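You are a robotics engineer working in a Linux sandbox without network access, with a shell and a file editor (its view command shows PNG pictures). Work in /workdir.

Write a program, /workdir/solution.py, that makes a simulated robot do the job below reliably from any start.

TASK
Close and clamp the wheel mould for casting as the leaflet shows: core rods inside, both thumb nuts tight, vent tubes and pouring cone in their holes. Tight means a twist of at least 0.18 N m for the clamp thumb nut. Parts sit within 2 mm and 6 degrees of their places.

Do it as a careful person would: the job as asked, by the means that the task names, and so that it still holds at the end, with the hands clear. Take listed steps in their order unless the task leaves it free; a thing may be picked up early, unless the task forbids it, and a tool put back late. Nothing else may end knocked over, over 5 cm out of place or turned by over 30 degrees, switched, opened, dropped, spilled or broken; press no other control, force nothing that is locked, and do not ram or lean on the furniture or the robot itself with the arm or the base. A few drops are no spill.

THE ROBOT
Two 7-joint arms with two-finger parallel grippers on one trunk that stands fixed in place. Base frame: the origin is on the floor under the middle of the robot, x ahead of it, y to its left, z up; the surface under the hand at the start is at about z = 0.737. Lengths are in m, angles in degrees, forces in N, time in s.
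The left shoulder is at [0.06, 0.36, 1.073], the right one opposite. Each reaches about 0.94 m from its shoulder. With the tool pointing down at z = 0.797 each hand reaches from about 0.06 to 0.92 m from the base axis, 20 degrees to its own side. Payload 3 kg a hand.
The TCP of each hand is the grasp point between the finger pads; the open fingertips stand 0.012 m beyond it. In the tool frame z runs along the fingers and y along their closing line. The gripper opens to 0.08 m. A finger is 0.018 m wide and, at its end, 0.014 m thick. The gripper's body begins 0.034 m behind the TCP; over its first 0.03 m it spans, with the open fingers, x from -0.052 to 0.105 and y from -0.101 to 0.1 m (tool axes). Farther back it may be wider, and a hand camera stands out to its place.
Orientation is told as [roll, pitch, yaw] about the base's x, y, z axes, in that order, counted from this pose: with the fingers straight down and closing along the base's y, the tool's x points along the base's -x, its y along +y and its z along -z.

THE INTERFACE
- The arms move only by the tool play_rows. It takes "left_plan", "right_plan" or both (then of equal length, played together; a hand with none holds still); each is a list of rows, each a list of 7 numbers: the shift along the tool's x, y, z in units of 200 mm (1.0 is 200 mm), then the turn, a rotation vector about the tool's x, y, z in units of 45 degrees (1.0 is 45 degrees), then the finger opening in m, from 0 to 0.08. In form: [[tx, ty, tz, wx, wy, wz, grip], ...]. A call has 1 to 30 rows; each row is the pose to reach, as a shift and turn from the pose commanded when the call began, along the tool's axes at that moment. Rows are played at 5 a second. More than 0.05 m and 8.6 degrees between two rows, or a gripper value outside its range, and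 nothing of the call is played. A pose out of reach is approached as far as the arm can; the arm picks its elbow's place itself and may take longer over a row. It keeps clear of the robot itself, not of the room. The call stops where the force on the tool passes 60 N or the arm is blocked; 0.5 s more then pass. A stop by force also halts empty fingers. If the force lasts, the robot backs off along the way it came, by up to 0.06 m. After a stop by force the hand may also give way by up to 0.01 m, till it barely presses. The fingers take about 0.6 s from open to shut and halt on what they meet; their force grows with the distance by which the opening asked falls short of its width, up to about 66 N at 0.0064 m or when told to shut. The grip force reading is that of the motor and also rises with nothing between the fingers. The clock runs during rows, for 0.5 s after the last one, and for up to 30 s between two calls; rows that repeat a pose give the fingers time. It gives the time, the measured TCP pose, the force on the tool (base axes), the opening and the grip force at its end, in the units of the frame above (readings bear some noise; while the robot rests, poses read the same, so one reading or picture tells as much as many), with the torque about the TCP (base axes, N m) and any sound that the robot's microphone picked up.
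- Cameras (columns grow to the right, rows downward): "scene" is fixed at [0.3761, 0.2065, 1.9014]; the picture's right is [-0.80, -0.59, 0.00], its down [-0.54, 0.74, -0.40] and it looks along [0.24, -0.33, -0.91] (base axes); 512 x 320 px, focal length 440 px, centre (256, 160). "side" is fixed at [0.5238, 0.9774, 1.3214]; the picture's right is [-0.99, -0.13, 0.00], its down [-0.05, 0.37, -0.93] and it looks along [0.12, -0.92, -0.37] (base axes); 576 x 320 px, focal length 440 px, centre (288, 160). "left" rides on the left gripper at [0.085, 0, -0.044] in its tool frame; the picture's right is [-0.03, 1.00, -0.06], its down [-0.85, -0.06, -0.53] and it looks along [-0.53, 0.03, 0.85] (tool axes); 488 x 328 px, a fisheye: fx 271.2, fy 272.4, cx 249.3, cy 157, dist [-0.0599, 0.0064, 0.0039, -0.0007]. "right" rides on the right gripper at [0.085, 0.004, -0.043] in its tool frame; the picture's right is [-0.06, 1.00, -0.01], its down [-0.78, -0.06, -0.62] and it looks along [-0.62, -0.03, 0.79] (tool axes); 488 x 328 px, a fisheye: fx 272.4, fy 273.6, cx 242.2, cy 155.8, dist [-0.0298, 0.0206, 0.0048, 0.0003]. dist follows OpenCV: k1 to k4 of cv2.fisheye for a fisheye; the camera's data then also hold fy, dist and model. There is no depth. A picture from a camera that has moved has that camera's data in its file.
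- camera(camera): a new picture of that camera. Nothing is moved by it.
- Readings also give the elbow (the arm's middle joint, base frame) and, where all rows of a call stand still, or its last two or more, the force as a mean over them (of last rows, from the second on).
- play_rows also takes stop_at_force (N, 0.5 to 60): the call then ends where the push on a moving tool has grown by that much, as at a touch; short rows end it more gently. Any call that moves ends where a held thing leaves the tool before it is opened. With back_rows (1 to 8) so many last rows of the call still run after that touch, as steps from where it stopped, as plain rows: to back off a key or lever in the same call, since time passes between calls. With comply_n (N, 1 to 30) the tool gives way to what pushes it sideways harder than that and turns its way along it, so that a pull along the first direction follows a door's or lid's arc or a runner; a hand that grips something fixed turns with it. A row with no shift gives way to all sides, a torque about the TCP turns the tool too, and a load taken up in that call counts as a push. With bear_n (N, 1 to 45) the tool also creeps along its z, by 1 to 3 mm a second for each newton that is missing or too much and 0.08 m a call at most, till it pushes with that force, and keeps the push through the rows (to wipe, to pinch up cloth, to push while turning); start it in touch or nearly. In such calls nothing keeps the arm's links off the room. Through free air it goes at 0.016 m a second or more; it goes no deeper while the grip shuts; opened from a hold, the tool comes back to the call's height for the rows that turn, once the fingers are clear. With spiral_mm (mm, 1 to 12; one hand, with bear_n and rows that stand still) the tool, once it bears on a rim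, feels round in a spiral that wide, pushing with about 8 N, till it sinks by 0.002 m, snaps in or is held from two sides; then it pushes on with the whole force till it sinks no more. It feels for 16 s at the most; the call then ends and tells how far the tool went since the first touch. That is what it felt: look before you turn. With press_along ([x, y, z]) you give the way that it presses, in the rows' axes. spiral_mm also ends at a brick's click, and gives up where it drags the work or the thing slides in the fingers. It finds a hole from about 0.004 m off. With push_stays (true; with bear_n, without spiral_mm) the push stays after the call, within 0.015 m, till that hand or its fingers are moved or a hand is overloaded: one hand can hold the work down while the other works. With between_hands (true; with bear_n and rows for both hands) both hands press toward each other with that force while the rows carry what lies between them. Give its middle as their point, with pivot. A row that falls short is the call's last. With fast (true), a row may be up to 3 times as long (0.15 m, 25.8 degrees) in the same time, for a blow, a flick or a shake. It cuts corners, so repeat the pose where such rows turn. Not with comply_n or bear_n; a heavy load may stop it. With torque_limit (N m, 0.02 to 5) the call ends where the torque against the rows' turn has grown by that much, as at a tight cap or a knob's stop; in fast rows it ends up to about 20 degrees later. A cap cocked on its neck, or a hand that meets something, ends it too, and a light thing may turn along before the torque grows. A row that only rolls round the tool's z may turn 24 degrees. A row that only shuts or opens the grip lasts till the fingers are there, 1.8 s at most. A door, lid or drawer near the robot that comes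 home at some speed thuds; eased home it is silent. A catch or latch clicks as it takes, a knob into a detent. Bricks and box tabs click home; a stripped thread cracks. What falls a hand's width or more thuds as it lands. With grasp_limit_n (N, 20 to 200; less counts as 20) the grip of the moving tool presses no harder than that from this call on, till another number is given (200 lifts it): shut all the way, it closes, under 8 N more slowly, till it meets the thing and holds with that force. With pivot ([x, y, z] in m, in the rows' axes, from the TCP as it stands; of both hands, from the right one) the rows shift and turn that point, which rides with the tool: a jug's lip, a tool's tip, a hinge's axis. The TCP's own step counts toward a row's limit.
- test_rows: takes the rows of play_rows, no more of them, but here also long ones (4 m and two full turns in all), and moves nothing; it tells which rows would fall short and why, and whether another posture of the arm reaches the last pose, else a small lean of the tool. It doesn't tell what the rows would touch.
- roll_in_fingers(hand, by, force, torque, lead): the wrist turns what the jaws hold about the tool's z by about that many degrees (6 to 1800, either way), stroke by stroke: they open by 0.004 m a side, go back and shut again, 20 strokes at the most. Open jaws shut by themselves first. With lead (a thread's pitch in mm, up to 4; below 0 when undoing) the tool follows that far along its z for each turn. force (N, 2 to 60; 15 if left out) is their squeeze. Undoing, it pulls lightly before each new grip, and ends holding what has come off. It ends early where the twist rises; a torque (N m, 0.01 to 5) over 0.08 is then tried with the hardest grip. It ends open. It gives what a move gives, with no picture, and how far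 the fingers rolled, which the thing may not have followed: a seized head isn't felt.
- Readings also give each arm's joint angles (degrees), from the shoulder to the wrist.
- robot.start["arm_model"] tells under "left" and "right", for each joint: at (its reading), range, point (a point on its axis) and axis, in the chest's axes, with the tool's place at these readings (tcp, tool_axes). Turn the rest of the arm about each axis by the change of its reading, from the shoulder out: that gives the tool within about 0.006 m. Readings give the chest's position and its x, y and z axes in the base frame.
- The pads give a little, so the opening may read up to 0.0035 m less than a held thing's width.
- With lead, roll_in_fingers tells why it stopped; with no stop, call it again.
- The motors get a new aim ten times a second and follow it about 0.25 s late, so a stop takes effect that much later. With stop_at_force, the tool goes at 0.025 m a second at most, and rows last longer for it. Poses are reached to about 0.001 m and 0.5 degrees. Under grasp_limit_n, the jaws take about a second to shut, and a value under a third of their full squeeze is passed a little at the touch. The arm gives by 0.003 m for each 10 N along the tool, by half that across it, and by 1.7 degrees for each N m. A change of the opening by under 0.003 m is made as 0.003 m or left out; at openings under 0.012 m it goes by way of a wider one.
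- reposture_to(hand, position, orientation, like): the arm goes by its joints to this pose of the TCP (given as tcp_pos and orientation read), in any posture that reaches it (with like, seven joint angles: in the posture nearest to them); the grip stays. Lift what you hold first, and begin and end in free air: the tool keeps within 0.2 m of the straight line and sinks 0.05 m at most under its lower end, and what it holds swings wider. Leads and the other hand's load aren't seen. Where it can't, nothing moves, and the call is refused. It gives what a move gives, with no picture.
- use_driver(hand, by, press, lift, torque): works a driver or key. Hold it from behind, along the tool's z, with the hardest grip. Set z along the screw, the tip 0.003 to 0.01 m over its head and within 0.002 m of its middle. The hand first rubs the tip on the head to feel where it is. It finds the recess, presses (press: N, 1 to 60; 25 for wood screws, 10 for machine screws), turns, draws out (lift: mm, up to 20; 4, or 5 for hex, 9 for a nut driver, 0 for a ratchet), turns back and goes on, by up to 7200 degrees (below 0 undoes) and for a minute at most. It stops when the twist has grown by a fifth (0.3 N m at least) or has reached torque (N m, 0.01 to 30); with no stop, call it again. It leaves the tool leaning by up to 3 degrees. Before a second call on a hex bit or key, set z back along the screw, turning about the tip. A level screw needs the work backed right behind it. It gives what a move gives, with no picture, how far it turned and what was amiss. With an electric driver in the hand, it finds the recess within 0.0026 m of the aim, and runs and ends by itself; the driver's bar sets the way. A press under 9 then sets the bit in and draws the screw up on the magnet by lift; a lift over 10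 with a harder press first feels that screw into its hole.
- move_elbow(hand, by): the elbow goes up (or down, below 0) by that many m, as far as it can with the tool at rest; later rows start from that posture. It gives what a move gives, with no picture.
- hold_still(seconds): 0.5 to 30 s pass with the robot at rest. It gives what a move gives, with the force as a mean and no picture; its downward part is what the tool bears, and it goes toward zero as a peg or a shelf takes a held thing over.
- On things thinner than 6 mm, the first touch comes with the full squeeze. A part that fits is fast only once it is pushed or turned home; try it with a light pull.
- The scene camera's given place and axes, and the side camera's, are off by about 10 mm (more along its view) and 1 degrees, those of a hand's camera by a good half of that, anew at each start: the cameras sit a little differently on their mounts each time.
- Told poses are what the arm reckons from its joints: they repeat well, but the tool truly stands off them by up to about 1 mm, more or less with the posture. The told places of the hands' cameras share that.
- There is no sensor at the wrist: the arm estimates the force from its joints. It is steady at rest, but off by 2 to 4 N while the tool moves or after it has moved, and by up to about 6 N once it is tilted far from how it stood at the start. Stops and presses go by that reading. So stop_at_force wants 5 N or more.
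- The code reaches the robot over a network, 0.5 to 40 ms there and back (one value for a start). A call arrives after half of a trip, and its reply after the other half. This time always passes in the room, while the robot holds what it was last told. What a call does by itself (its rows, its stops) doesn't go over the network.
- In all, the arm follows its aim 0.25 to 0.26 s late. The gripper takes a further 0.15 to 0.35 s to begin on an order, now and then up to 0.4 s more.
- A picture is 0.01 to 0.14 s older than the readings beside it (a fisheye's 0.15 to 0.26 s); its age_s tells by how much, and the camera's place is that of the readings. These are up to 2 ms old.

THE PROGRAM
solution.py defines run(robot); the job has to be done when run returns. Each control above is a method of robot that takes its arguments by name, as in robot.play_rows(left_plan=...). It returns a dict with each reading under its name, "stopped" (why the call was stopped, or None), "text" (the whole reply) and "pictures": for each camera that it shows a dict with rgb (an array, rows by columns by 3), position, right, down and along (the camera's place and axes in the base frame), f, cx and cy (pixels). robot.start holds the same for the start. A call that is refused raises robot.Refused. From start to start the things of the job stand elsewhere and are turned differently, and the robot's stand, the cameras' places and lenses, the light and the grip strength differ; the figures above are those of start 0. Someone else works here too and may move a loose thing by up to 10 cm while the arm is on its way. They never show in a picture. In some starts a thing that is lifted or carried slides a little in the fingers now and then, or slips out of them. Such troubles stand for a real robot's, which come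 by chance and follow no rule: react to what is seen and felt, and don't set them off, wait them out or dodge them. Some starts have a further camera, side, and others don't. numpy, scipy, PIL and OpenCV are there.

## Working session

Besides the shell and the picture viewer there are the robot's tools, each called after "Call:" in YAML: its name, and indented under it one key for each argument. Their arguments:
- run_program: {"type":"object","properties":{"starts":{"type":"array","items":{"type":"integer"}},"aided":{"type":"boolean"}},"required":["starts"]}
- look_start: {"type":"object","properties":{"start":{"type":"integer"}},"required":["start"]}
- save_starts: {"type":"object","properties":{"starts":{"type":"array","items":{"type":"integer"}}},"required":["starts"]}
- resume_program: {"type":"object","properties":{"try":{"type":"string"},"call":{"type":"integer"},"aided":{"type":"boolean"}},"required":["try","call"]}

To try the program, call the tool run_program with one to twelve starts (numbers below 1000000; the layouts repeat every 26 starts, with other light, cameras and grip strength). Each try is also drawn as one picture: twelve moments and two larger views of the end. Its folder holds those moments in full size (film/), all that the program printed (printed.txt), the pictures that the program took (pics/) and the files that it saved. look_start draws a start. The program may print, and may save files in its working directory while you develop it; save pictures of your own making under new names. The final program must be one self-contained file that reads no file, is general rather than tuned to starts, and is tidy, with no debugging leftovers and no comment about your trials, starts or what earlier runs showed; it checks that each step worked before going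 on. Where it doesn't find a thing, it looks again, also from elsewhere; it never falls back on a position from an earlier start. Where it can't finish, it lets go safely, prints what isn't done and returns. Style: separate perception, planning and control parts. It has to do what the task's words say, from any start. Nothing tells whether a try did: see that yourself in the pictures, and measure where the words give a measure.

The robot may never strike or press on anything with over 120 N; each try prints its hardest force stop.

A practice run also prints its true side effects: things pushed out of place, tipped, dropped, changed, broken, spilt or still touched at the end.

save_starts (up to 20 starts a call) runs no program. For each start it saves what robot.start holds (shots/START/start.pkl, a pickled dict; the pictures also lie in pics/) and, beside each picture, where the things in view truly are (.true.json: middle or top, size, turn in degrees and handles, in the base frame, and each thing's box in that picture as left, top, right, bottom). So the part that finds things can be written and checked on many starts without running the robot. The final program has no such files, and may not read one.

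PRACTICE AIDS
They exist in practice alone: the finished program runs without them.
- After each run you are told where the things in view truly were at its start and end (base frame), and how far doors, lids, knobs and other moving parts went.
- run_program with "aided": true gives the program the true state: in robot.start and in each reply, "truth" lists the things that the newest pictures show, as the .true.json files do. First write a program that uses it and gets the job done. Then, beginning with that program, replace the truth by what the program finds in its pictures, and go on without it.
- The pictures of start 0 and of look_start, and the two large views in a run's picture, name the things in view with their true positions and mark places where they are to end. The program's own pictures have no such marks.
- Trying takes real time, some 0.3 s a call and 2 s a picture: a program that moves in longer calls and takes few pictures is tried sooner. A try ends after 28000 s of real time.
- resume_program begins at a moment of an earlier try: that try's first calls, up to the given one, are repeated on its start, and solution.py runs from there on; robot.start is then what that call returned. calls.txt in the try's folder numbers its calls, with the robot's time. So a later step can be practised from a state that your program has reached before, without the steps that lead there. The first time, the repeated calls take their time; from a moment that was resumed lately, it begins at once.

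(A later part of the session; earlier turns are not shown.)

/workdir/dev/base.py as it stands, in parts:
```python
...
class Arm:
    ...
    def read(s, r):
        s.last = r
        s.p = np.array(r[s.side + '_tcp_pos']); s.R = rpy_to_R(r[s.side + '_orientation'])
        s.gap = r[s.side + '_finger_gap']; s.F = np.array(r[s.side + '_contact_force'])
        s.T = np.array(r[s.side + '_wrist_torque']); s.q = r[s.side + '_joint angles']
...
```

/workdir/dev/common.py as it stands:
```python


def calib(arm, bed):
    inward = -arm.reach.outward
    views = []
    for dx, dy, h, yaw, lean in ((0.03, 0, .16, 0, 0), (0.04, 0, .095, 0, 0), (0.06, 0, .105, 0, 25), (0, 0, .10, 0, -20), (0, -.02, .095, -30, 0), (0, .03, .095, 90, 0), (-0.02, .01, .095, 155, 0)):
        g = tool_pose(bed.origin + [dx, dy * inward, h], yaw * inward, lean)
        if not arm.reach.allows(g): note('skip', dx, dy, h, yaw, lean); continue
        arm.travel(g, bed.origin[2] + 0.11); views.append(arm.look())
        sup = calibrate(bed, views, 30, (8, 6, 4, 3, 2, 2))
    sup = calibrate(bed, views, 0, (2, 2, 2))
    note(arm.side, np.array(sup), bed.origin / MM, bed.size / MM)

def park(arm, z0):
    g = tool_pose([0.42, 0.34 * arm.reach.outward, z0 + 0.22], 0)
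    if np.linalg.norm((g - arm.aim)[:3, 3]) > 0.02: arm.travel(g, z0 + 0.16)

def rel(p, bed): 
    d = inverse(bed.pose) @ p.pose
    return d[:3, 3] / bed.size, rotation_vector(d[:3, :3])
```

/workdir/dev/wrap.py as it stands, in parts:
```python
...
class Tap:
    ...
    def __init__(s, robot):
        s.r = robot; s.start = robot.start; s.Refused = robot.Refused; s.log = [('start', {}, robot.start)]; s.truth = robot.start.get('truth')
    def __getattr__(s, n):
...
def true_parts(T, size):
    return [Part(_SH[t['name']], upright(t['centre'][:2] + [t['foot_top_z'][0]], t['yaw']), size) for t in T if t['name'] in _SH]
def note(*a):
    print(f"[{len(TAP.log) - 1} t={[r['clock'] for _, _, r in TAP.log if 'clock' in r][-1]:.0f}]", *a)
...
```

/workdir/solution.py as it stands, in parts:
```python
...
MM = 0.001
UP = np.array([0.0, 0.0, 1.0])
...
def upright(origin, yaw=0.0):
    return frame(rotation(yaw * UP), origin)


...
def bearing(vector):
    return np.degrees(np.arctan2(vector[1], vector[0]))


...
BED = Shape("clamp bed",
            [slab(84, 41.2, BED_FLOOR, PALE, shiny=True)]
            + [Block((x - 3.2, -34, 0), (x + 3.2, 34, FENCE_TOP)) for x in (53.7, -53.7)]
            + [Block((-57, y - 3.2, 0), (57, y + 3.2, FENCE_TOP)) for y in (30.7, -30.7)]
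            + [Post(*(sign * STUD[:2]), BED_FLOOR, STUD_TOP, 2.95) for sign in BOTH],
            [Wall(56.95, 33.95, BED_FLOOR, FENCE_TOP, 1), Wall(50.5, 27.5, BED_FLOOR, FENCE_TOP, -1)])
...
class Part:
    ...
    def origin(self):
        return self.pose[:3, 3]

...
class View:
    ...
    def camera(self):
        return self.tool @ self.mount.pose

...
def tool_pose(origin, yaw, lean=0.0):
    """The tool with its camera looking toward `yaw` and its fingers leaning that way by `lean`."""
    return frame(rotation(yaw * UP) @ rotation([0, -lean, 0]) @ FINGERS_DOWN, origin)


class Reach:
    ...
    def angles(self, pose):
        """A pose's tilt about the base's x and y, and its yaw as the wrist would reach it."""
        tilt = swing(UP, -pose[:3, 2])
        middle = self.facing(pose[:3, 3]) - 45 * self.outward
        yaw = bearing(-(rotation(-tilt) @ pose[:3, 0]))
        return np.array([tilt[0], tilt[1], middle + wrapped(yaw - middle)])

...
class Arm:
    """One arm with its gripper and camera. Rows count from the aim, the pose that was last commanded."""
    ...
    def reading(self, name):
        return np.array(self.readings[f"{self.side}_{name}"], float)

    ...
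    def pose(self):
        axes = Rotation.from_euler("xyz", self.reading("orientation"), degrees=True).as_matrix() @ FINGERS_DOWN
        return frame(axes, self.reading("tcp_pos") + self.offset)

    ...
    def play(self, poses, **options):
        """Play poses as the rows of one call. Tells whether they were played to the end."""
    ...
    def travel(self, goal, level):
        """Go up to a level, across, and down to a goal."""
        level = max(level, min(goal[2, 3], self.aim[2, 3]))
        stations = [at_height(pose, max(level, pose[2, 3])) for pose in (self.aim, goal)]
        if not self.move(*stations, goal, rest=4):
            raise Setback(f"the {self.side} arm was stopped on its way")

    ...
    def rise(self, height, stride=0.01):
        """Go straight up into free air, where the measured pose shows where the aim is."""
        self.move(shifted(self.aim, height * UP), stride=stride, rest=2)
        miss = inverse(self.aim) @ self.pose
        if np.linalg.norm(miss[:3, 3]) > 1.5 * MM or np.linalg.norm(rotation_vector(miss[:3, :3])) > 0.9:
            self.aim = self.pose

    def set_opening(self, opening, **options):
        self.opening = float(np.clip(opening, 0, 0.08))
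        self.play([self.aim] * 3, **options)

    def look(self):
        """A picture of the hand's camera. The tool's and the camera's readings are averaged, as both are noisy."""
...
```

View /workdir/view/m.png

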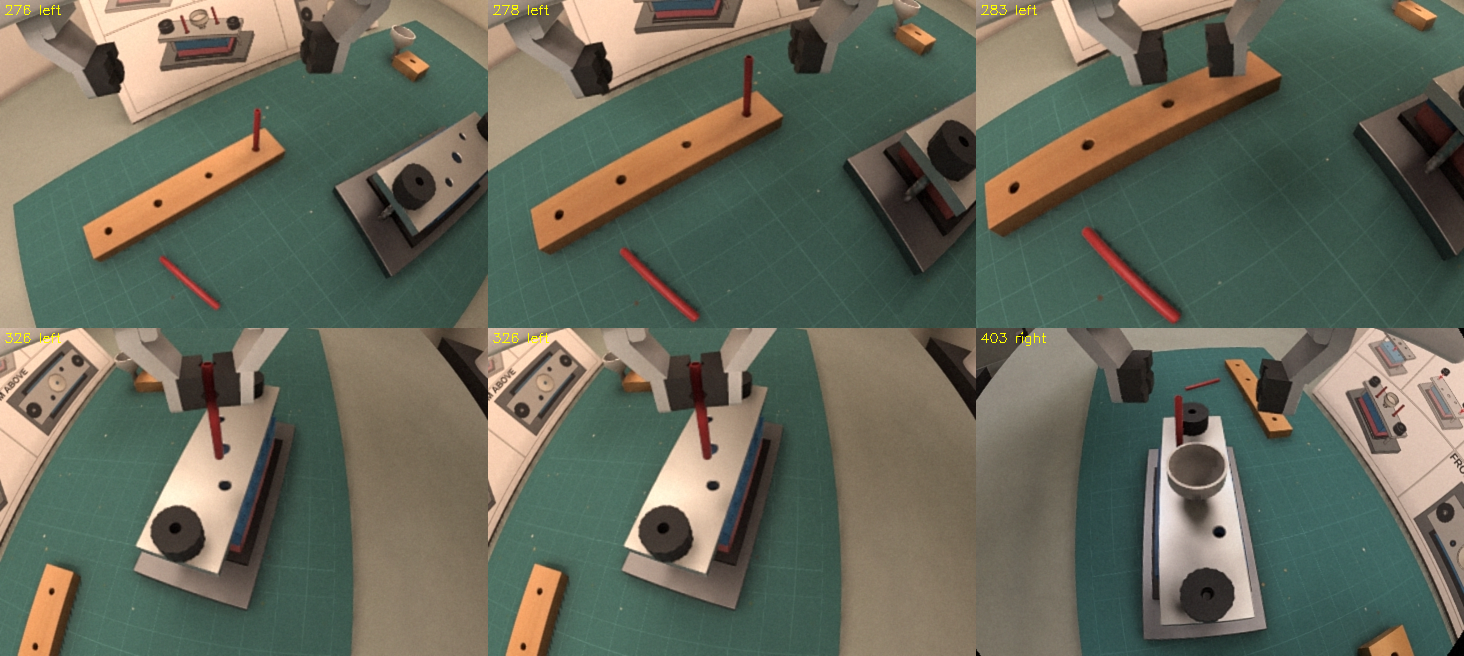

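```bash
cd /workdir && cat > tools/hist.py <<'E'
"""hist.py RUN name -- changes of the true poses over a run (aided)"""
import sys,glob,pickle
L=pickle.load(open(glob.glob(f'/workdir/runs/{int(sys.argv[1]):03d}_*')[0]+'/log.pkl','rb'))
seen=set()
for i,(n,k,r) in enumerate(L):
    for t in r.get('truth') or []:
        key=(t['name'],tuple(t.get('centre',[])),t['tilt'])
        if sys.argv[2] in t['name'] and key not in seen: seen.add(key); print(i,n,*key,t['yaw'],t['foot_top_z'],{k:v for k,v in t.items() if k not in('name','centre','size','yaw','tilt','foot_top_z','box')} or '')
E
python tools/hist.py 13 tube | head; python - <<'E'
import pickle
L=pickle.load(open('/workdir/runs/013_start24/log.pkl','rb'))
for i in (222,224,226,228,265): print(i,L[i][1] if i>222 else '',{k:v for k,v in L[i][2].items() if k not in('text','truth','pictures') and not k.startswith('chest') and not k.startswith('right' if i<240 else 'left')})
E
ls runs/013_start24; cat runs/013_start24/*.json 2>/dev/null | head -30
```

```text
0 start vent tube (0.685, 0.144, 0.773) 0 107.0 [0.745, 0.8] 
0 start vent tube (0.704, 0.101, 0.775) 0 -67.0 [0.747, 0.802] 
90 play_rows vent tube (0.685, 0.144, 0.772) 0 107.0 [0.745, 0.8] 
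92 play_rows vent tube (0.643, 0.201, 0.747) 90 108.0 [0.744, 0.751] 
321 play_rows vent tube (0.705, 0.102, 0.775) 0 -67.0 [0.747, 0.802] 
322 play_rows vent tube (0.704, 0.102, 0.794) 0 -67.0 [0.767, 0.822] 
323 play_rows vent tube (0.704, 0.102, 0.854) 0 -67.0 [0.826, 0.881] 
325 play_rows vent tube (0.581, 0.018, 0.849) 0 -107.0 [0.821, 0.876] 
327 play_rows vent tube (0.581, 0.017, 0.829) 0 -107.0 [0.801, 0.856] 
328 play_rows vent tube (0.581, 0.018, 0.829) 0 -107.0 [0.802, 0.857] 
222  {'stopped': "stopped in row 5 (left hand): the force on the tool changed by as much as was asked; the commanded pose now lies on the row's line, as far along as the tool got", 'clock': 346.6, 'left_tcp_pos': [0.5952, -0.0775, 0.8208], 'left_orientation': [0.4, 0.1, -60.4], 'left_contact_force': [-0.2, -0.5, 0.4], 'left_wrist_torque': [-0.02, -0.07, -0.01], 'left_finger_gap': 0.0246, 'left_gripper_force': 32.1, 'left_joint angles': [11.8, 49.6, 33.2, 91.1, -33.8, 49.5, -2.2], 'left_elbow': [0.3301, 0.257, 1.2252], "left joints allow a turn about the tool's z of": [220.0, -160.0], 'stopped in row 5 (left hand)': "the force on the tool changed by as much as was asked; the commanded pose now lies on the row's line, as far along as the tool got"}
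224 {'hand': 'left', 'by': 1500, 'force': 20, 'torque': 0.25, 'lead': 1.0} {'stopped': None, 'clock': 410.8, 'left_tcp_pos': [0.5947, -0.0764, 0.8175], 'left_orientation': [-0.1, 0.6, 99.1], 'left_contact_force': [-1.0, -0.4, -1.3], 'left_mean force': [-1.15, -0.41, -1.34], 'left_wrist_torque': [0.14, -0.06, -0.15], 'left_finger_gap': 0.0386, 'left_gripper_force': 0.0, 'left_joint angles': [2.0, 56.2, 46.2, 90.6, -47.5, 53.9, -196.4], 'left_elbow': [0.3519, 0.2899, 1.201], 'fingers rolled': 1100.0, 'strokes': 7}
226 {'hand': 'left', 'by': 1500, 'force': 20, 'torque': 0.25, 'lead': 1.0} {'stopped': None, 'clock': 474.1, 'left_tcp_pos': [0.5932, -0.0749, 0.8141], 'left_orientation': [0.0, 0.5, 98.3], 'left_contact_force': [-0.8, 1.2, -0.4], 'left_mean force': [-0.91, 1.25, -0.42], 'left_wrist_torque': [-0.09, 0.05, -0.08], 'left_finger_gap': 0.0386, 'left_gripper_force': 0.1, 'left_joint angles': [2.7, 55.7, 44.9, 91.0, -46.3, 53.1, -197.7], 'left_elbow': [0.3511, 0.2879, 1.203], 'fingers rolled': 900.0, 'strokes': 6}
228 {'hand': 'left', 'by': 1500, 'force': 20, 'torque': 0.25, 'lead': 1.0} {'stopped': 'the twist at the wrist rose to the torque asked for', 'clock': 530.5, 'left_tcp_pos': [0.5919, -0.074, 0.8132], 'left_orientation': [0.5, -0.6, -106.5], 'left_contact_force': [-0.9, -0.1, -0.4], 'left_mean force': [-0.89, -0.09, -0.48], 'left_wrist_torque': [-0.01, -0.01, -0.18], 'left_finger_gap': 0.0386, 'left_gripper_force': 0.0, 'left_joint angles': [21.7, 45.4, 20.1, 93.9, -20.3, 43.6, -55.6], 'left_elbow': [0.309, 0.23, 1.2389], 'fingers rolled': 425.0, 'strokes': 6}
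265 {'hand': 'right', 'by': 1500, 'force': 20, 'torque': 0.25, 'lead': 1.0} {'stopped': 'the twist at the wrist rose to the torque asked for', 'clock': 754.7, 'right_tcp_pos': [0.597, 0.057, 0.8135], 'right_orientation': [-0.5, -1.3, 47.3], 'right_contact_force': [-1.4, 1.9, 0.0], 'right_mean force': [-1.26, 2.27, -0.37], 'right_wrist_torque': [-0.27, -0.07, -0.13], 'right_finger_gap': 0.0397, 'right_gripper_force': 0.1, 'right_joint angles': [27.0, 42.7, 12.1, 96.8, -12.9, 40.5, -1.6], 'right_elbow': [0.296, -0.2199, 1.2508], 'fingers rolled': 456.0, 'strokes': 5}
calls.txt
film
film.png
log.pkl
pics
printed.txt
solution.py
```

```bash
cd /workdir && cat > dev/ex8.py <<'E'


def run(robot):
    rd = dict(robot.start); L, R = Arm(robot, 'left', rd), Arm(robot, 'right', rd)
    def st():
        n = min([t for t in TAP.truth if 'nut' in t['name']], key=lambda t: -t['centre'][2]); b = [t for t in TAP.truth if 'bed' in t['name']][0]
        return n['centre'], n['yaw'], b['centre'][:2], b['yaw']
    bed = [p for p in true_parts(TAP.truth, MM) if p.shape is BED][0]; z0 = bed.origin[2]
    L.opening = 0; c = L.aim[:3, 3].copy(); yaw = L.reach.angles(L.aim)[2]
    def roll(A, c, y0, y1, dz, step=22, **kw):
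        n = int(abs(y1 - y0) / step) + 1
        return A.play([tool_pose(c + dz * k * UP, y0 + (y1 - y0) * k) for k in np.linspace(0, 1, n + 1)[1:]], **kw)
    def roll(A, by, dz, step=22, **kw):
        n = int(abs(by) / step) + 1
        return A.play([A.aim @ upright((0, 0, dz * k), by * k) for k in np.linspace(0, 1, n + 1)[1:]], **kw)
    for k in range(20):
        by = L.reach.angles(L.aim)[2] + 130
        ok = roll(L, by, by / 360 * MM, torque_limit=0.2)
        note(k, ok, L.reading('wrist_torque'), L.reading('contact_force'), *st())
        L.set_opening(0.034)
        if not ok: break
        roll(L, -170, 0); L.set_opening(0, grasp_limit_n=30)
    L.rise(0.06)
    ax = bed.pose[:3, 0] * np.sign(bed.pose[1, 0])
    g = tool_pose(bed.origin + ax * 0.06 + 0.061 * UP, bearing(-ax), 30); L.opening = 0.07
    L.travel(g, z0 + 0.13); L.set_opening(0, grasp_limit_n=40); note(L.gap, L.reading('contact_force'), *st()); L.look()
    R.opening = 0.04; n = st()[0]
    R.travel(tool_pose(np.array(n) + 0.008 * UP, 110), z0 + 0.13); R.set_opening(0, grasp_limit_n=200); note(R.gap, R.reading('contact_force'), R.reading('wrist_torque'), *st()); L.look()
    robot.camera(camera='scene'); robot.camera(camera='side')
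    for j in range(2):
        for k in range(14):
            ok = roll(R, 5, 0); note(k, ok, round(R.reach.angles(R.pose)[2], 1), R.reading('wrist_torque'), R.reading('contact_force'), L.reading('contact_force'), *st())
        R.set_opening(0.036); note('open', R.reading('wrist_torque'), *st()); roll(R, -70, 0); note(R.reading('wrist_torque')); R.set_opening(0)
    for k in range(8):
        ok = roll(R, -3, 0); note('undo', k, ok, round(R.reach.angles(R.pose)[2], 1), R.reading('wrist_torque'), *st())
E
cat src/*.py dev/common.py dev/ex8.py dev/wrap.py > solution.py; sed -n '221,226p' runs/013_start24/calls.txt | cut -c1-150
```

```text
221 345.0 s play_rows
222 346.6 s play_rows
223 346.7 s camera
224 410.8 s roll_in_fingers
225 410.9 s camera
226 474.1 s roll_in_fingers
```

Call:
resume_program:
  try: "013_start24"
  call: 222
  aided: true

```text
start 24: the program crashed; ended at 347 s after 0 calls; force stops 0; side effects: mo nut is still touched; picture: runs/014_start24/film.png
truly, at the start (base frame, m): pink mould half middle [0.581, -0.182, 0.756], turned -61.0 degrees; blue mould half middle [0.547, 0.163, 0.754], turned 148.0 degrees; pressure plate middle [0.693, -0.03, 0.749], turned 78.0 degrees; brass core rod middle [0.68, 0.227, 0.76], turned 94.0 degrees; vent tube middle [0.685, 0.144, 0.773], turned 107.0 degrees; brass core rod middle [0.705, 0.191, 0.762], turned 153.0 degrees; vent tube middle [0.704, 0.101, 0.775], turned -67.0 degrees; pouring cone middle [0.731, -0.162, 0.768], turned -127.0 degrees; clamp thumb nut middle [0.751, 0.09, 0.752], turned 153.0 degrees; clamp thumb nut middle [0.737, -0.306, 0.752], turned 84.0 degrees; clamp bed middle [0.594, -0.013, 0.775], turned -90.0 degrees; teal project board middle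 [0.639, -0.013, 0.749], turned -90.0 degrees
truly, at the end (base frame, m): pink mould half middle [0.595, -0.011, 0.766], turned -90.0 degrees; blue mould half middle [0.595, -0.011, 0.782], turned 89.0 degrees; pressure plate middle [0.595, -0.012, 0.795], turned 90.0 degrees; brass core rod middle [0.595, -0.035, 0.773], turned 74.0 degrees; vent tube middle [0.643, 0.201, 0.747], turned 108.0 degrees; brass core rod middle [0.595, 0.013, 0.773], turned 135.0 degrees; vent tube middle [0.704, 0.101, 0.775], turned -67.0 degrees; pouring cone middle [0.731, -0.162, 0.768], turned -127.0 degrees; clamp thumb nut middle [0.595, -0.078, 0.812], turned 105.0 degrees; clamp thumb nut middle [0.737, -0.306, 0.752], turned 84.0 degrees; clamp bed middle [0.595, -0.012, 0.775], turned -90.0 degrees; teal project board middle [0.639, -0.013, 0.749], turned -90.0 degrees; mould leaflet middle [0.907, -0.031, 0.869], turned -91.0 degrees
Traceback (most recent call last):
  File "solution.py", line 827, in run
    _run(TAP)
    ~~~~^^^^^
  File "solution.py", line 769, in run
    rd = dict(robot.start); L, R = Arm(robot, 'left', rd), Arm(robot, 'right', rd)
                                   ~~~^^^^^^^^^^^^^^^^^^^
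  File "solution.py", line 645, in __init__
    self.told_mounts = [inverse(self.pose) @ told_pose(robot.start["pictures"][side])]
                                                       ~~~~~~~~~~~~~~~~~~~~~~~^^^^^^
KeyError: 'left'

cpu 0
Traceback (most recent call last):
  File "solution.py", line 827, in run
    _run(TAP)
    ~~~~^^^^^
  File "solution.py", line 769, in run
    rd = dict(robot.start); L, R = Arm(robot, 'left', rd), Arm(robot, 'right', rd)
                                   ~~~^^^^^^^^^^^^^^^^^^^
  File "solution.py", line 645, in __init__
    self.told_mounts = [inverse(self.pose) @ told_pose(robot.start["pictures"][side])]
                                                       ~~~~~~~~~~~~~~~~~~~~~~~^^^^^^
KeyError: 'left'
```

```bash
cd /workdir && head -40 runs/014*/printed.txt | sed 's/  */ /g' | cut -c1-250
```

```text
Traceback (most recent call last):
 File "solution.py", line 827, in run
 _run(TAP)
 ~~~~^^^^^
 File "solution.py", line 769, in run
 rd = dict(robot.start); L, R = Arm(robot, 'left', rd), Arm(robot, 'right', rd)
 ~~~^^^^^^^^^^^^^^^^^^^
 File "solution.py", line 645, in __init__
 self.told_mounts = [inverse(self.pose) @ told_pose(robot.start["pictures"][side])]
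 ~~~~~~~~~~~~~~~~~~~~~~~^^^^^^
KeyError: 'left'

cpu 0
Traceback (most recent call last):
 File "solution.py", line 827, in run
 _run(TAP)
 ~~~~^^^^^
 File "solution.py", line 769, in run
 rd = dict(robot.start); L, R = Arm(robot, 'left', rd), Arm(robot, 'right', rd)
 ~~~^^^^^^^^^^^^^^^^^^^
 File "solution.py", line 645, in __init__
 self.told_mounts = [inverse(self.pose) @ told_pose(robot.start["pictures"][side])]
 ~~~~~~~~~~~~~~~~~~~~~~~^^^^^^
KeyError: 'left'
```

```bash
cd /workdir && python - <<'E'
s=open('dev/wrap.py').read()
s=s.replace("""        s.r = robot; s.start""","""        if 'left' not in robot.start['pictures']:
            for c in ('left', 'right', 'scene'):
                r = robot.camera(camera=c); robot.start['pictures'].update(r['pictures'])
            robot.start['truth'] = r.get('truth')
        s.r = robot; s.start""")
open('dev/wrap.py','w').write(s)
E
cat src/*.py dev/common.py dev/ex8.py dev/wrap.py > solution.py
```

```text
(no output)
```

Call:
resume_program:
  try: "013_start24"
  call: 222
  aided: true

```text
start 24: the program ran to its end; ended at 441 s after 76 calls; force stops 0; side effects: mo plate is still touched; mo nut is still touched; mo nut was turned back after it was tightened; picture: runs/015_start24/film.png
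truly, at the start (base frame, m): pink mould half middle [0.581, -0.182, 0.756], turned -61.0 degrees; blue mould half middle [0.547, 0.163, 0.754], turned 148.0 degrees; pressure plate middle [0.693, -0.03, 0.749], turned 78.0 degrees; brass core rod middle [0.68, 0.227, 0.76], turned 94.0 degrees; vent tube middle [0.685, 0.144, 0.773], turned 107.0 degrees; brass core rod middle [0.705, 0.191, 0.762], turned 153.0 degrees; vent tube middle [0.704, 0.101, 0.775], turned -67.0 degrees; pouring cone middle [0.731, -0.162, 0.768], turned -127.0 degrees; clamp thumb nut middle [0.751, 0.09, 0.752], turned 153.0 degrees; clamp thumb nut middle [0.737, -0.306, 0.752], turned 84.0 degrees; clamp bed middle [0.594, -0.013, 0.775], turned -90.0 degrees; teal project board middle [0.639, -0.013, 0.749], turned -90.0 degrees
truly, at the end (base frame, m): pink mould half middle [0.595, -0.013, 0.766], turned -90.0 degrees; blue mould half middle [0.595, -0.012, 0.782], turned 90.0 degrees; pressure plate middle [0.595, -0.014, 0.795], turned 90.0 degrees; vent tube middle [0.643, 0.201, 0.747], turned 108.0 degrees; vent tube middle [0.704, 0.101, 0.775], turned -67.0 degrees; pouring cone middle [0.731, -0.162, 0.768], turned -127.0 degrees; clamp thumb nut middle [0.595, -0.079, 0.81], turned -123.0 degrees; clamp thumb nut middle [0.737, -0.306, 0.752], turned 84.0 degrees; clamp bed middle [0.595, -0.013, 0.775], turned -90.0 degrees; teal project board middle [0.639, -0.013, 0.749], turned -90.0 degrees; mould leaflet middle [0.907, -0.031, 0.869], turned -91.0 degrees
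, -0.079, 0.81] -87.0 [0.595, -0.013] -90.0
[51 t=423] 2 True 94.8 [-0.27  0.04 -0.25] [0.5 2.7 0.4] [ 0.2  0.6 -1.7] [0.595, -0.079, 0.81] -92.0 [0.595, -0.013] -90.0
[52 t=424] 3 True 90.0 [-0.21 -0.1  -0.1 ] [-0.2  1.7 -0.4] [ 0.3  0.4 -1.5] [0.595, -0.079, 0.81] -97.0 [0.595, -0.013] -90.0
[53 t=425] 4 True 85.1 [-0.18  0.04 -0.14] [ 0.   2.4 -0.2] [ 0.2  0.6 -1.6] [0.595, -0.079, 0.81] -102.0 [0.595, -0.013] -90.0
[54 t=425] 5 True 80.1 [-0.14 -0.07 -0.22] [-0.5  1.2 -0.2] [ 0.6  0.2 -1.7] [0.595, -0.079, 0.81] -107.0 [0.595, -0.013] -90.0
[55 t=426] 6 True 75.1 [-0.2  -0.09 -0.12] [-0.6  2.  -1. ] [ 0.3  0.4 -1.7] [0.595, -0.079, 0.81] -112.0 [0.595, -0.013] -90.0
[56 t=427] 7 True 70.1 [-0.29  0.09 -0.14] [0.1 2.6 0. ] [ 0.3  0.3 -1.7] [0.595, -0.079, 0.81] -117.0 [0.595, -0.013] -90.0
[57 t=428] 8 True 64.8 [-0.27 -0.1  -0.16] [-2.   2.6  0.9] [ 0.2  0.4 -1.7] [0.595, -0.079, 0.81] -122.0 [0.595, -0.013] -90.0
[58 t=428] 9 True 59.9 [-0.13  0.01 -0.07] [-1.3  1.1 -2.1] [ 0.3  0.2 -1.7] [0.595, -0.079, 0.81] -127.0 [0.595, -0.013] -90.0
[59 t=429] 10 True 55.0 [-0.22 -0.01 -0.11] [-0.3  2.7  0.9] [ 0.4  0.3 -1.6] [0.595, -0.079, 0.81] -132.0 [0.595, -0.013] -90.0
[60 t=430] 11 True 50.1 [-0.19 -0.07 -0.13] [-0.7  2.1 -0.8] [ 0.6  0.1 -1.7] [0.595, -0.079, 0.81] -137.0 [0.595, -0.013] -90.0
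[61 t=430] 12 True 45.1 [-0.06 -0.12 -0.15] [-1.3  1.4  0.2] [ 0.4  0.3 -1.6] [0.595, -0.079, 0.81] -142.0 [0.595, -0.013] -90.0
[62 t=431] 13 True 40.1 [-0.09 -0.02 -0.05] [ 0.8  2.3 -1.1] [ 0.4  0.3 -1.7] [0.595, -0.079, 0.81] -147.0 [0.595, -0.013] -90.0
[63 t=433] open [-0.1  -0.02 -0.05] [0.595, -0.079, 0.81] -147.0 [0.595, -0.013] -90.0
[64 t=434] [-0.16 -0.13 -0.23]
[66 t=436] undo 0 True 113.0 [-0.25  0.07 -0.1 ] [0.595, -0.079, 0.81] -144.0 [0.595, -0.013] -90.0
[67 t=437] undo 1 True 116.1 [-0.24  0.   -0.07] [0.595, -0.079, 0.81] -141.0 [0.595, -0.013] -90.0
[68 t=438] undo 2 True 118.8 [-0.28  0.08 -0.12] [0.595, -0.079, 0.81] -138.0 [0.595, -0.013] -90.0
[69 t=438] undo 3 True 122.0 [-0.13  0.05 -0.12] [0.595, -0.079, 0.81] -135.0 [0.595, -0.013] -90.0
[70 t=439] undo 4 True 124.8 [-0.22  0.02 -0.15] [0.595, -0.079, 0.81] -132.0 [0.595, -0.013] -90.0
[71 t=440] undo 5 True 128.1 [-0.24 -0.09 -0.23] [0.595, -0.079, 0.81] -129.0 [0.595, -0.013] -90.0
[72 t=441] undo 6 True 130.9 [-0.15  0.08 -0.22] [0.595, -0.079, 0.81] -126.0 [0.595, -0.013] -90.0
[73 t=442] undo 7 True 133.8 [-0.05 -0.07 -0.25] [0.595, -0.079, 0.81] -123.0 [0.595, -0.013] -90.0
cpu 0
```

```bash
cd /workdir && head -24 runs/015*/printed.txt | sed 's/  */ /g' | cut -c1-250
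```

```text
[1 t=348] 0 True [-0.05 0.17 -0.06] [ 0.2 0. -0.9] [0.595, -0.078, 0.812] 36.0 [0.596, -0.012] -90.0
[5 t=355] 1 True [ 0. 0.01 -0.22] [-1.1 -0.5 -1.1] [0.595, -0.078, 0.812] -135.0 [0.596, -0.012] -90.0
[9 t=364] 2 True [-0.05 0.17 -0.18] [ 0.6 -0.1 -0.1] [0.595, -0.079, 0.811] 55.0 [0.596, -0.013] -90.0
[13 t=374] 3 True [-0.03 0.02 -0.04] [-1.2 0.9 -1. ] [0.596, -0.078, 0.811] -115.0 [0.596, -0.012] -90.0
[17 t=383] 4 True [ 0.21 0.06 -0.08] [-0.6 -1.1 0.8] [0.595, -0.079, 0.81] 75.0 [0.596, -0.013] -91.0
 [21] play_rows stopped in row 5 (left hand): the torque grew by the amount asked; 
[21 t=390] 5 False [-0.06 0.18 -0.07] [ 0. -1.1 -0.7] [0.595, -0.079, 0.81] -7.0 [0.596, -0.013] -91.0
[25 t=400] 0.0478 [ 0.5 0.8 -1.9] [0.595, -0.079, 0.81] -7.0 [0.595, -0.013] -90.0
[28 t=406] 0.0251 [-2. 1.4 0.4] [-0.14 -0.24 -0.22] [0.595, -0.079, 0.81] -7.0 [0.595, -0.013] -90.0
[32 t=407] 0 True 104.9 [-0.1 -0.05 -0.11] [-0.5 1.1 0.5] [ 0.4 0.4 -1.7] [0.595, -0.079, 0.81] -12.0 [0.595, -0.013] -90.0
[33 t=408] 1 True 100.2 [-0.07 -0.01 -0.19] [-0.7 0.7 0.1] [ 0.4 0.4 -1.7] [0.595, -0.079, 0.81] -17.0 [0.595, -0.013] -90.0
[34 t=409] 2 True 95.2 [-0.08 0.06 -0.18] [-0.5 1. -0.1] [ 0.4 0.4 -1.7] [0.595, -0.079, 0.81] -22.0 [0.595, -0.013] -90.0
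[35 t=409] 3 True 90.1 [-0.32 -0.06 -0.08] [-1.6 3.2 0. ] [ 0.4 0.5 -1.6] [0.595, -0.079, 0.81] -27.0 [0.595, -0.013] -90.0
[36 t=410] 4 True 85.0 [-0.14 -0.01 -0.22] [-0.6 1.7 -0.2] [ 0.4 0.4 -1.7] [0.595, -0.079, 0.81] -32.0 [0.595, -0.013] -90.0
[37 t=411] 5 True 80.0 [-0.22 -0.02 -0.16] [-0.7 1.5 1.6] [ 0.4 0.5 -1.5] [0.595, -0.079, 0.81] -37.0 [0.595, -0.013] -90.0
[38 t=412] 6 True 74.9 [-0.26 -0.02 -0.15] [-0.1 2.8 -0.7] [ 0.4 0.4 -1.7] [0.595, -0.079, 0.81] -42.0 [0.595, -0.013] -90.0
[39 t=412] 7 True 70.1 [-0.06 -0.17 -0.26] [-1.7 1.3 -0.1] [ 0.5 0.3 -1.6] [0.595, -0.079, 0.81] -47.0 [0.595, -0.013] -90.0
[40 t=413] 8 True 65.1 [-0.17 -0.14 -0.22] [-0.9 2. -0.2] [ 0.4 0.4 -1.6] [0.595, -0.079, 0.81] -52.0 [0.595, -0.013] -90.0
[41 t=414] 9 True 60.0 [-0.22 0.04 -0.23] [ 0.5 2.3 -0.6] [ 0.4 0.3 -1.6] [0.595, -0.079, 0.81] -57.0 [0.595, -0.013] -90.0
[42 t=414] 10 True 55.1 [-0.13 0.11 -0.1 ] [0.8 0.6 0. ] [ 0.5 0.3 -1.6] [0.595, -0.079, 0.81] -62.0 [0.595, -0.013] -90.0
[43 t=415] 11 True 50.1 [-0.17 -0.09 -0.21] [-0.5 2.4 1.2] [ 0.3 0.4 -1.6] [0.595, -0.079, 0.81] -67.0 [0.595, -0.013] -90.0
[44 t=416] 12 True 45.0 [-0.12 0.09 -0.16] [-0.5 1.5 0.8] [ 0.4 0.4 -1.6] [0.595, -0.079, 0.81] -72.0 [0.595, -0.013] -90.0
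[45 t=417] 13 True 40.1 [-0.2 -0.06 -0.15] [-0.9 2.5 0.3] [ 0.5 0.3 -1.6] [0.595, -0.079, 0.81] -77.0 [0.595, -0.013] -90.0
[46 t=418] open [-0.21 -0.06 -0.15] [0.595, -0.079, 0.81] -77.0 [0.595, -0.013] -90.0
```

```bash
cd /workdir && python - <<'E'
s=open('dev/ex8.py').read()
s=s.replace('torque_limit=0.2)','torque_limit=0.4)').replace("for k in range(20):","for k in range(14):")
s=s[:s.index("    for j in range(2):")]+'''    for j in range(3):
        for k in range(14):
            ok = roll(R, 8, 0); print(round(R.reach.angles(R.pose)[2], 1), R.reading('wrist_torque')[2], L.reading('contact_force')[0], st()[0][2], st()[1], st()[3], end=' | ')
        R.set_opening(0.036); note('open', R.reading('wrist_torque'), *st()); roll(R, -112, 0); note(R.reading('wrist_torque')); R.set_opening(0)
'''
s=s.replace("note(k, ok, L.reading('wrist_torque'), L.reading('contact_force'), *st())","note(k, ok, L.reading('wrist_torque')[2], L.reading('contact_force')[2], *st())")
open('dev/ex8.py','w').write(s)
E
cat src/*.py dev/common.py dev/ex8.py dev/wrap.py > solution.py
```

```text
(no output)
```

Call:
resume_program:
  try: "013_start24"
  call: 222
  aided: true

```text
start 24: the program ran to its end; ended at 520 s after 119 calls; force stops 0; side effects: mo nut is still touched; picture: runs/016_start24/film.png
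truly, at the start (base frame, m): pink mould half middle [0.581, -0.182, 0.756], turned -61.0 degrees; blue mould half middle [0.547, 0.163, 0.754], turned 148.0 degrees; pressure plate middle [0.693, -0.03, 0.749], turned 78.0 degrees; brass core rod middle [0.68, 0.227, 0.76], turned 94.0 degrees; vent tube middle [0.685, 0.144, 0.773], turned 107.0 degrees; brass core rod middle [0.705, 0.191, 0.762], turned 153.0 degrees; vent tube middle [0.704, 0.101, 0.775], turned -67.0 degrees; pouring cone middle [0.731, -0.162, 0.768], turned -127.0 degrees; clamp thumb nut middle [0.751, 0.09, 0.752], turned 153.0 degrees; clamp thumb nut middle [0.737, -0.306, 0.752], turned 84.0 degrees; clamp bed middle [0.594, -0.013, 0.775], turned -90.0 degrees; teal project board middle [0.639, -0.013, 0.749], turned -90.0 degrees
truly, at the end (base frame, m): pink mould half middle [0.633, -0.058, 0.766], turned -139.0 degrees; blue mould half middle [0.633, -0.058, 0.782], turned 40.0 degrees; pressure plate middle [0.632, -0.059, 0.8], turned 41.0 degrees; vent tube middle [0.643, 0.201, 0.747], turned 108.0 degrees; vent tube middle [0.704, 0.101, 0.775], turned -67.0 degrees; pouring cone middle [0.731, -0.162, 0.768], turned -127.0 degrees; clamp thumb nut middle [0.582, -0.101, 0.805], turned 30.0 degrees; clamp thumb nut middle [0.737, -0.306, 0.752], turned 84.0 degrees; clamp bed middle [0.632, -0.059, 0.775], turned -139.0 degrees; teal project board middle [0.639, -0.013, 0.749], turned -90.0 degrees; mould leaflet middle [0.907, -0.031, 0.869], turned -91.0 degrees
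13] -91.0
[37 t=419] 9 True -0.1 -1.3 [0.595, -0.079, 0.808] -54.0 [0.596, -0.013] -91.0
[41 t=427] 10 True -0.12 -0.4 [0.595, -0.078, 0.808] 136.0 [0.596, -0.013] -91.0
[45 t=434] 11 True -0.14 0.9 [0.595, -0.079, 0.807] -34.0 [0.596, -0.013] -91.0
[49 t=442] 12 True -0.2 0.3 [0.595, -0.078, 0.807] 156.0 [0.596, -0.012] -91.0
[53 t=450] 13 True -0.2 -1.5 [0.595, -0.079, 0.806] -15.0 [0.596, -0.013] -91.0
   [58] play_rows heard: thud
[59 t=466] 0.0 [ 1.2 -0.9  0.2] [0.582, -0.101, 0.806] -3.0 [0.613, -0.043] -118.0
[62 t=473] 0.0248 [-1.2  1.3  2.2] [-0.17 -0.1  -0.17] [0.582, -0.101, 0.806] -3.0 [0.613, -0.043] -118.0
102.0 -0.15 0.3 0.806 -11.0 -118.0 | 93.9 -0.1 0.3 0.806 -19.0 -118.0 | 85.9 -0.26 0.3 0.806 -27.0 -118.0 | 78.1 -0.15 0.2 0.806 -35.0 -118.0 | 69.9 -0.1 0.3 0.806 -43.0 -118.0 | 61.9 -0.08 0.3 0.806 -51.0 -118.0 | 54.1 -0.11 0.3 0.806 -59.0 -118.0 | 45.8 -0.12 0.3 0.806 -67.0 -118.0 | 38.2 -0.08 0.4 0.806 -75.0 -118.0 | 29.9 -0.25 0.4 0.806 -83.0 -118.0 | 21.8 -0.19 0.3 0.806 -91.0 -118.0 | 14.0 -0.1 0.3 0.806 -99.0 -118.0 | 6.0 -0.15 0.3 0.806 -107.0 -118.0 | -2.3 -0.1 0.3 0.806 -115.0 -118.0 | [80 t=486] open [-0.28 -0.06 -0.07] [0.582, -0.101, 0.806] -115.0 [0.613, -0.043] -118.0
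[81 t=488] [-0.21 -0.01 -0.2 ]
101.9 -0.26 0.6 0.806 -123.0 -118.0 | 94.3 -0.15 0.5 0.806 -130.0 -118.0 | 86.2 -0.12 0.5 0.806 -139.0 -118.0 | 78.3 -0.05 0.5 0.806 -146.0 -118.0 | 70.3 -0.14 0.5 0.806 -154.0 -118.0 | 62.2 -0.11 0.5 0.806 -163.0 -118.0 | 54.1 -0.04 0.5 0.806 -171.0 -118.0 | 46.3 0.02 0.5 0.806 -178.0 -118.0 | 38.4 -0.07 0.5 0.806 174.0 -118.0 | 30.3 -0.08 0.5 0.806 166.0 -118.0 | 22.3 -0.05 0.6 0.806 158.0 -118.0 | 14.2 0.02 0.4 0.806 150.0 -118.0 | 6.3 0.02 0.5 0.806 142.0 -119.0 | -1.7 0.0 0.4 0.806 135.0 -123.0 | [97 t=502] open [-0.32 -0.1  -0.12] [0.582, -0.101, 0.806] 135.0 [0.618, -0.046] -123.0
[98 t=503] [-0.15 -0.02 -0.06]
102.1 -0.02 0.4 0.806 127.0 -123.0 | 94.4 0.01 0.3 0.806 119.0 -123.0 | 86.2 0.07 0.3 0.806 111.0 -124.0 | 78.1 -0.04 0.3 0.806 103.0 -124.0 | 70.3 -0.03 0.3 0.806 96.0 -126.0 | 62.3 -0.03 -0.3 0.806 89.0 -127.0 | 54.3 -0.03 -0.3 0.806 81.0 -128.0 | 46.2 0.03 -0.4 0.806 73.0 -130.0 | 38.2 -0.03 -0.3 0.806 66.0 -136.0 | 30.3 0.05 -0.4 0.806 58.0 -137.0 | 22.4 -0.08 -0.3 0.805 51.0 -137.0 | 14.0 -0.14 -0.4 0.805 43.0 -139.0 | 6.3 0.08 -0.4 0.805 36.0 -139.0 | -1.6 -0.04 -0.3 0.805 30.0 -139.0 | [114 t=516] open [-0.23  0.09 -0.16] [0.582, -0.101, 0.805] 30.0 [0.632, -0.059] -139.0
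[115 t=518] [-0.23 -0.04 -0.08]
cpu 0
```

```bash
cd /workdir && python - <<'E'
import pickle,numpy as np
L=pickle.load(open('/workdir/runs/016_start24/log.pkl','rb'))
for i in range(52,60):
    r=L[i][2]; print(i,len(L[i][1]['left_plan']),np.round(L[i][1]['left_plan'][-1],3),r['left_tcp_pos'],r['left_orientation'],r['left_finger_gap'],r['left_contact_force'],[(t['centre'],t['tilt']) for t in r['truth'] if 'bed' in t['name']])
E
```

```text
52 3 [0. 0. 0. 0. 0. 0. 0.] [0.5956, -0.0777, 0.8144] [0.2, -0.6, 40.4] 0.0251 [-0.3, 0.6, 0.5] [([0.596, -0.012, 0.775], 0)]
53 8 [ 0.000e+00  0.000e+00  2.000e-03 -0.000e+00 -0.000e+00  3.778e+00
  0.000e+00] [0.595, -0.078, 0.8137] [0.2, 0.5, -130.0] 0.0251 [-2.0, 0.6, -1.5] [([0.596, -0.013, 0.775], 0)]
54 3 [0.    0.    0.    0.    0.    0.    0.034] [0.595, -0.078, 0.8137] [0.2, 0.5, -129.9] 0.034 [-0.6, -0.6, -1.5] [([0.596, -0.013, 0.775], 0)]
55 8 [ 0.     0.     0.     0.     0.    -3.778  0.034] [0.5954, -0.0781, 0.8141] [-0.2, -0.2, 40.4] 0.034 [0.4, -0.4, -0.6] [([0.596, -0.013, 0.775], 0)]
56 3 [0. 0. 0. 0. 0. 0. 0.] [0.5954, -0.078, 0.814] [-0.1, -0.2, 40.4] 0.0251 [0.4, -0.5, -0.1] [([0.596, -0.013, 0.775], 0)]
57 8 [-0.002  0.    -0.3    0.     0.     0.     0.   ] [0.5951, -0.0778, 0.8735] [-0.3, -0.4, 40.4] 0.0248 [0.1, 1.0, -11.9] [([0.616, -0.036, 0.81], 24)]
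58 29 [-0.4    0.482  0.345  0.763 -0.347  2.806  0.07 ] [0.5943, 0.0478, 0.8061] [0.1, -30.0, -89.8] 0.0699 [0.5, -0.6, 0.1] [([0.613, -0.043, 0.775], 0)]
59 3 [0. 0. 0. 0. 0. 0. 0.] [0.5943, 0.0479, 0.8059] [0.1, -30.0, -89.8] 0.0 [1.2, -0.9, 0.2] [([0.613, -0.043, 0.775], 0)]
```

```bash
cd /workdir && python tools/hist.py 13 plate | tail -12; python tools/hist.py 16 plate | tail -16; python tools/hist.py 16 nut | awk '{print $1,$8,$10,$11,$12}' | tr '\n' '|'; python - <<'E'
s=open('dev/ex8.py').read()
s=s.replace("    L.rise(0.06)","    L.set_opening(0.034); L.rise(0.06)").replace("for j in range(3)","for j in range(5)").replace("range(14):\n            ok = roll(R, 8, 0)","range(7):\n            ok = roll(R, 16, 0)")
s=s.replace("st()[1], st()[3], end","st()[1], st()[3], [t['foot_top_z'][1] for t in TAP.truth if 'plate' in t['name']], end")
open('dev/ex8.py','w').write(s)
E
cat src/*.py dev/common.py dev/ex8.py dev/wrap.py > solution.py
```

```text
183 play_rows pressure plate (0.594, -0.013, 0.812) 0 90.0 [0.808, 0.816] 
184 play_rows pressure plate (0.594, -0.013, 0.813) 0 90.0 [0.808, 0.817] 
185 play_rows pressure plate (0.595, -0.013, 0.813) 0 90.0 [0.809, 0.817] 
186 play_rows pressure plate (0.595, -0.013, 0.795) 0 90.0 [0.791, 0.799] 
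221 play_rows pressure plate (0.595, -0.012, 0.795) 0 90.0 [0.791, 0.799] 
224 roll_in_fingers pressure plate (0.595, -0.011, 0.795) 0 89.0 [0.791, 0.799] 
226 roll_in_fingers pressure plate (0.594, -0.011, 0.795) 0 89.0 [0.791, 0.799] 
228 roll_in_fingers pressure plate (0.594, -0.009, 0.796) 1 88.0 [0.79, 0.802] 
263 roll_in_fingers pressure plate (0.594, -0.009, 0.795) 1 88.0 [0.791, 0.8] 
265 roll_in_fingers pressure plate (0.586, -0.009, 0.795) 0 81.0 [0.791, 0.799] 
333 play_rows pressure plate (0.587, -0.009, 0.795) 0 81.0 [0.791, 0.799] 
398 play_rows pressure plate (0.588, -0.009, 0.795) 0 81.0 [0.791, 0.799] 
59 play_rows pressure plate (0.613, -0.044, 0.795) 0 62.0 [0.791, 0.799] 
90 play_rows pressure plate (0.613, -0.044, 0.795) 1 62.0 [0.791, 0.8] 
93 play_rows pressure plate (0.613, -0.044, 0.796) 1 62.0 [0.79, 0.801] 
96 play_rows pressure plate (0.617, -0.047, 0.796) 1 57.0 [0.79, 0.802] 
99 play_rows pressure plate (0.618, -0.046, 0.796) 1 57.0 [0.79, 0.802] 
100 play_rows pressure plate (0.618, -0.046, 0.796) 2 57.0 [0.79, 0.803] 
102 play_rows pressure plate (0.618, -0.047, 0.797) 2 57.0 [0.79, 0.803] 
103 play_rows pressure plate (0.619, -0.047, 0.797) 2 56.0 [0.79, 0.804] 
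104 play_rows pressure plate (0.62, -0.048, 0.797) 3 55.0 [0.79, 0.804] 
105 play_rows pressure plate (0.622, -0.049, 0.797) 3 53.0 [0.789, 0.805] 
106 play_rows pressure plate (0.622, -0.05, 0.797) 3 53.0 [0.789, 0.805] 
107 play_rows pressure plate (0.624, -0.051, 0.797) 3 51.0 [0.789, 0.805] 
108 play_rows pressure plate (0.629, -0.055, 0.798) 3 45.0 [0.789, 0.806] 
109 play_rows pressure plate (0.63, -0.056, 0.798) 4 44.0 [0.789, 0.807] 
111 play_rows pressure plate (0.632, -0.059, 0.799) 5 41.0 [0.788, 0.809] 
116 play_rows pressure plate (0.632, -0.059, 0.8) 6 41.0 [0.788, 0.811] 
0 0.812) 105.0 [0.805, 0.819]|0 0.752) 84.0 [0.745, 0.759]|4 0.812) 35.0 [0.805, 0.819]|9 0.811) 55.0 [0.804, 0.818]|13 0.811) -115.0 [0.804, 0.818]|17 0.81) 75.0 [0.803, 0.817]|21 0.81) -95.0 [0.803, 0.817]|24 0.81) -95.0 [0.803, 0.817]|25 0.809) 95.0 [0.802, 0.816]|29 0.809) -75.0 [0.802, 0.816]|33 0.808) 115.0 [0.801, 0.815]|41 0.808) 136.0 [0.801, 0.815]|45 0.807) -34.0 [0.8, 0.814]|49 0.807) 156.0 [0.8, 0.814]|52 0.807) 156.0 [0.8, 0.814]|53 0.806) -15.0 [0.799, 0.813]|57 0.864) -7.0 [0.851, 0.878]|58 0.806) -3.0 [0.799, 0.813]|104 0.806) 96.0 [0.799, 0.813]|110 0.805) 51.0 [0.798, 0.813]|111 0.805) 43.0 [0.798, 0.812]|
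```

Call:
resume_program:
  try: "013_start24"
  call: 222
  aided: true

```text
start 24: the program ran to its end; ended at 518 s after 119 calls; force stops 0; side effects: mo plate is still touched; mo nut is still touched; picture: runs/017_start24/film.png
truly, at the start (base frame, m): pink mould half middle [0.581, -0.182, 0.756], turned -61.0 degrees; blue mould half middle [0.547, 0.163, 0.754], turned 148.0 degrees; pressure plate middle [0.693, -0.03, 0.749], turned 78.0 degrees; brass core rod middle [0.68, 0.227, 0.76], turned 94.0 degrees; vent tube middle [0.685, 0.144, 0.773], turned 107.0 degrees; brass core rod middle [0.705, 0.191, 0.762], turned 153.0 degrees; vent tube middle [0.704, 0.101, 0.775], turned -67.0 degrees; pouring cone middle [0.731, -0.162, 0.768], turned -127.0 degrees; clamp thumb nut middle [0.751, 0.09, 0.752], turned 153.0 degrees; clamp thumb nut middle [0.737, -0.306, 0.752], turned 84.0 degrees; clamp bed middle [0.594, -0.013, 0.775], turned -90.0 degrees; teal project board middle [0.639, -0.013, 0.749], turned -90.0 degrees
truly, at the end (base frame, m): pink mould half middle [0.595, -0.013, 0.766], turned -91.0 degrees; blue mould half middle [0.595, -0.012, 0.782], turned 89.0 degrees; pressure plate middle [0.594, -0.014, 0.795], turned 89.0 degrees; vent tube middle [0.643, 0.201, 0.747], turned 108.0 degrees; vent tube middle [0.704, 0.101, 0.775], turned -67.0 degrees; pouring cone middle [0.731, -0.162, 0.768], turned -127.0 degrees; clamp thumb nut middle [0.594, -0.079, 0.805], turned 34.0 degrees; clamp thumb nut middle [0.737, -0.306, 0.752], turned 84.0 degrees; clamp bed middle [0.595, -0.013, 0.775], turned -91.0 degrees; teal project board middle [0.639, -0.013, 0.749], turned -90.0 degrees;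 mould leaflet middle [0.907, -0.031, 0.869], turned -91.0 degrees
] 136.0 [0.596, -0.012] -90.0
[45 t=428] 11 True -0.19 0.3 [0.594, -0.079, 0.807] -34.0 [0.596, -0.013] -91.0
[49 t=436] 12 True -0.14 -0.1 [0.596, -0.077, 0.807] 156.0 [0.597, -0.011] -91.0
[53 t=443] 13 True -0.12 -1.6 [0.595, -0.079, 0.806] -14.0 [0.596, -0.014] -91.0
[60 t=460] 0.0478 [ 0.9 -0.7  0.2] [0.594, -0.079, 0.806] -13.0 [0.594, -0.013] -90.0
[63 t=467] 0.0251 [-0.5  2.   1.3] [-0.26 -0.13 -0.21] [0.594, -0.08, 0.806] -13.0 [0.594, -0.014] -90.0
93.8 -0.11 0.7 0.806 -29.0 -90.0 [0.799] | 78.0 -0.1 0.9 0.806 -45.0 -90.0 [0.799] | 61.7 -0.12 0.9 0.806 -61.0 -90.0 [0.799] | 45.8 -0.1 0.7 0.806 -77.0 -90.0 [0.799] | 30.0 -0.06 -0.1 0.806 -93.0 -90.0 [0.799] | 13.8 -0.09 0.0 0.806 -109.0 -90.0 [0.799] | -1.9 -0.21 1.2 0.806 -125.0 -90.0 [0.799] | [74 t=474] open [-0.19 -0.06 -0.16] [0.594, -0.079, 0.806] -125.0 [0.595, -0.013] -90.0
[75 t=476] [-0.13 -0.16 -0.15]
93.8 -0.05 -1.0 0.806 -141.0 -90.0 [0.799] | 78.1 -0.1 0.9 0.806 -156.0 -90.0 [0.799] | 62.2 -0.04 -0.3 0.806 -172.0 -90.0 [0.799] | 46.1 0.03 0.6 0.806 172.0 -90.0 [0.799] | 30.3 -0.08 0.3 0.806 158.0 -90.0 [0.799] | 14.4 -0.01 -0.3 0.806 148.0 -90.0 [0.799] | -1.8 0.02 0.8 0.806 133.0 -90.0 [0.799] | [84 t=484] open [-0.18 -0.09 -0.13] [0.594, -0.079, 0.806] 133.0 [0.595, -0.013] -90.0
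[85 t=486] [-0.28 -0.04 -0.11]
94.2 0.03 0.1 0.806 117.0 -90.0 [0.799] | 78.3 -0.02 -0.1 0.806 101.0 -91.0 [0.799] | 62.4 0.13 1.3 0.805 85.0 -91.0 [0.799] | 46.5 0.02 0.9 0.805 70.0 -91.0 [0.799] | 30.4 0.06 0.9 0.805 54.0 -91.0 [0.8] | 14.4 0.09 0.7 0.805 45.0 -91.0 [0.8] | -1.6 0.05 0.7 0.805 44.0 -91.0 [0.8] | [94 t=494] open [-0.15 -0.2  -0.13] [0.593, -0.079, 0.805] 44.0 [0.594, -0.013] -91.0
[95 t=496] [-0.35 -0.17 -0.17]
94.4 -0.1 0.5 0.805 34.0 -91.0 [0.8] | 78.5 0.07 0.5 0.805 34.0 -91.0 [0.8] | 62.2 0.06 0.7 0.805 34.0 -91.0 [0.8] | 46.8 0.15 1.1 0.805 34.0 -91.0 [0.8] | 30.3 0.18 1.1 0.805 34.0 -91.0 [0.8] | 14.8 0.17 1.0 0.805 34.0 -91.0 [0.8] | -1.8 -0.02 0.4 0.805 34.0 -91.0 [0.8] | [104 t=504] open [-0.1  -0.02 -0.11] [0.594, -0.079, 0.805] 34.0 [0.595, -0.013] -91.0
[105 t=506] [-0.19 -0.14 -0.22]
94.3 0.04 0.4 0.805 34.0 -91.0 [0.8] | 78.5 0.12 0.5 0.805 34.0 -91.0 [0.8] | 62.2 0.08 0.0 0.805 34.0 -91.0 [0.8] | 46.7 0.16 0.5 0.805 34.0 -91.0 [0.8] | 30.2 0.09 0.5 0.805 34.0 -91.0 [0.8] | 14.8 0.19 0.7 0.805 34.0 -91.0 [0.8] | -1.8 -0.09 0.5 0.805 34.0 -91.0 [0.8] | [114 t=514] open [-0.18  0.01 -0.23] [0.594, -0.079, 0.805] 34.0 [0.595, -0.013] -91.0
[115 t=516] [-0.17 -0.14 -0.16]
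cpu 0
```

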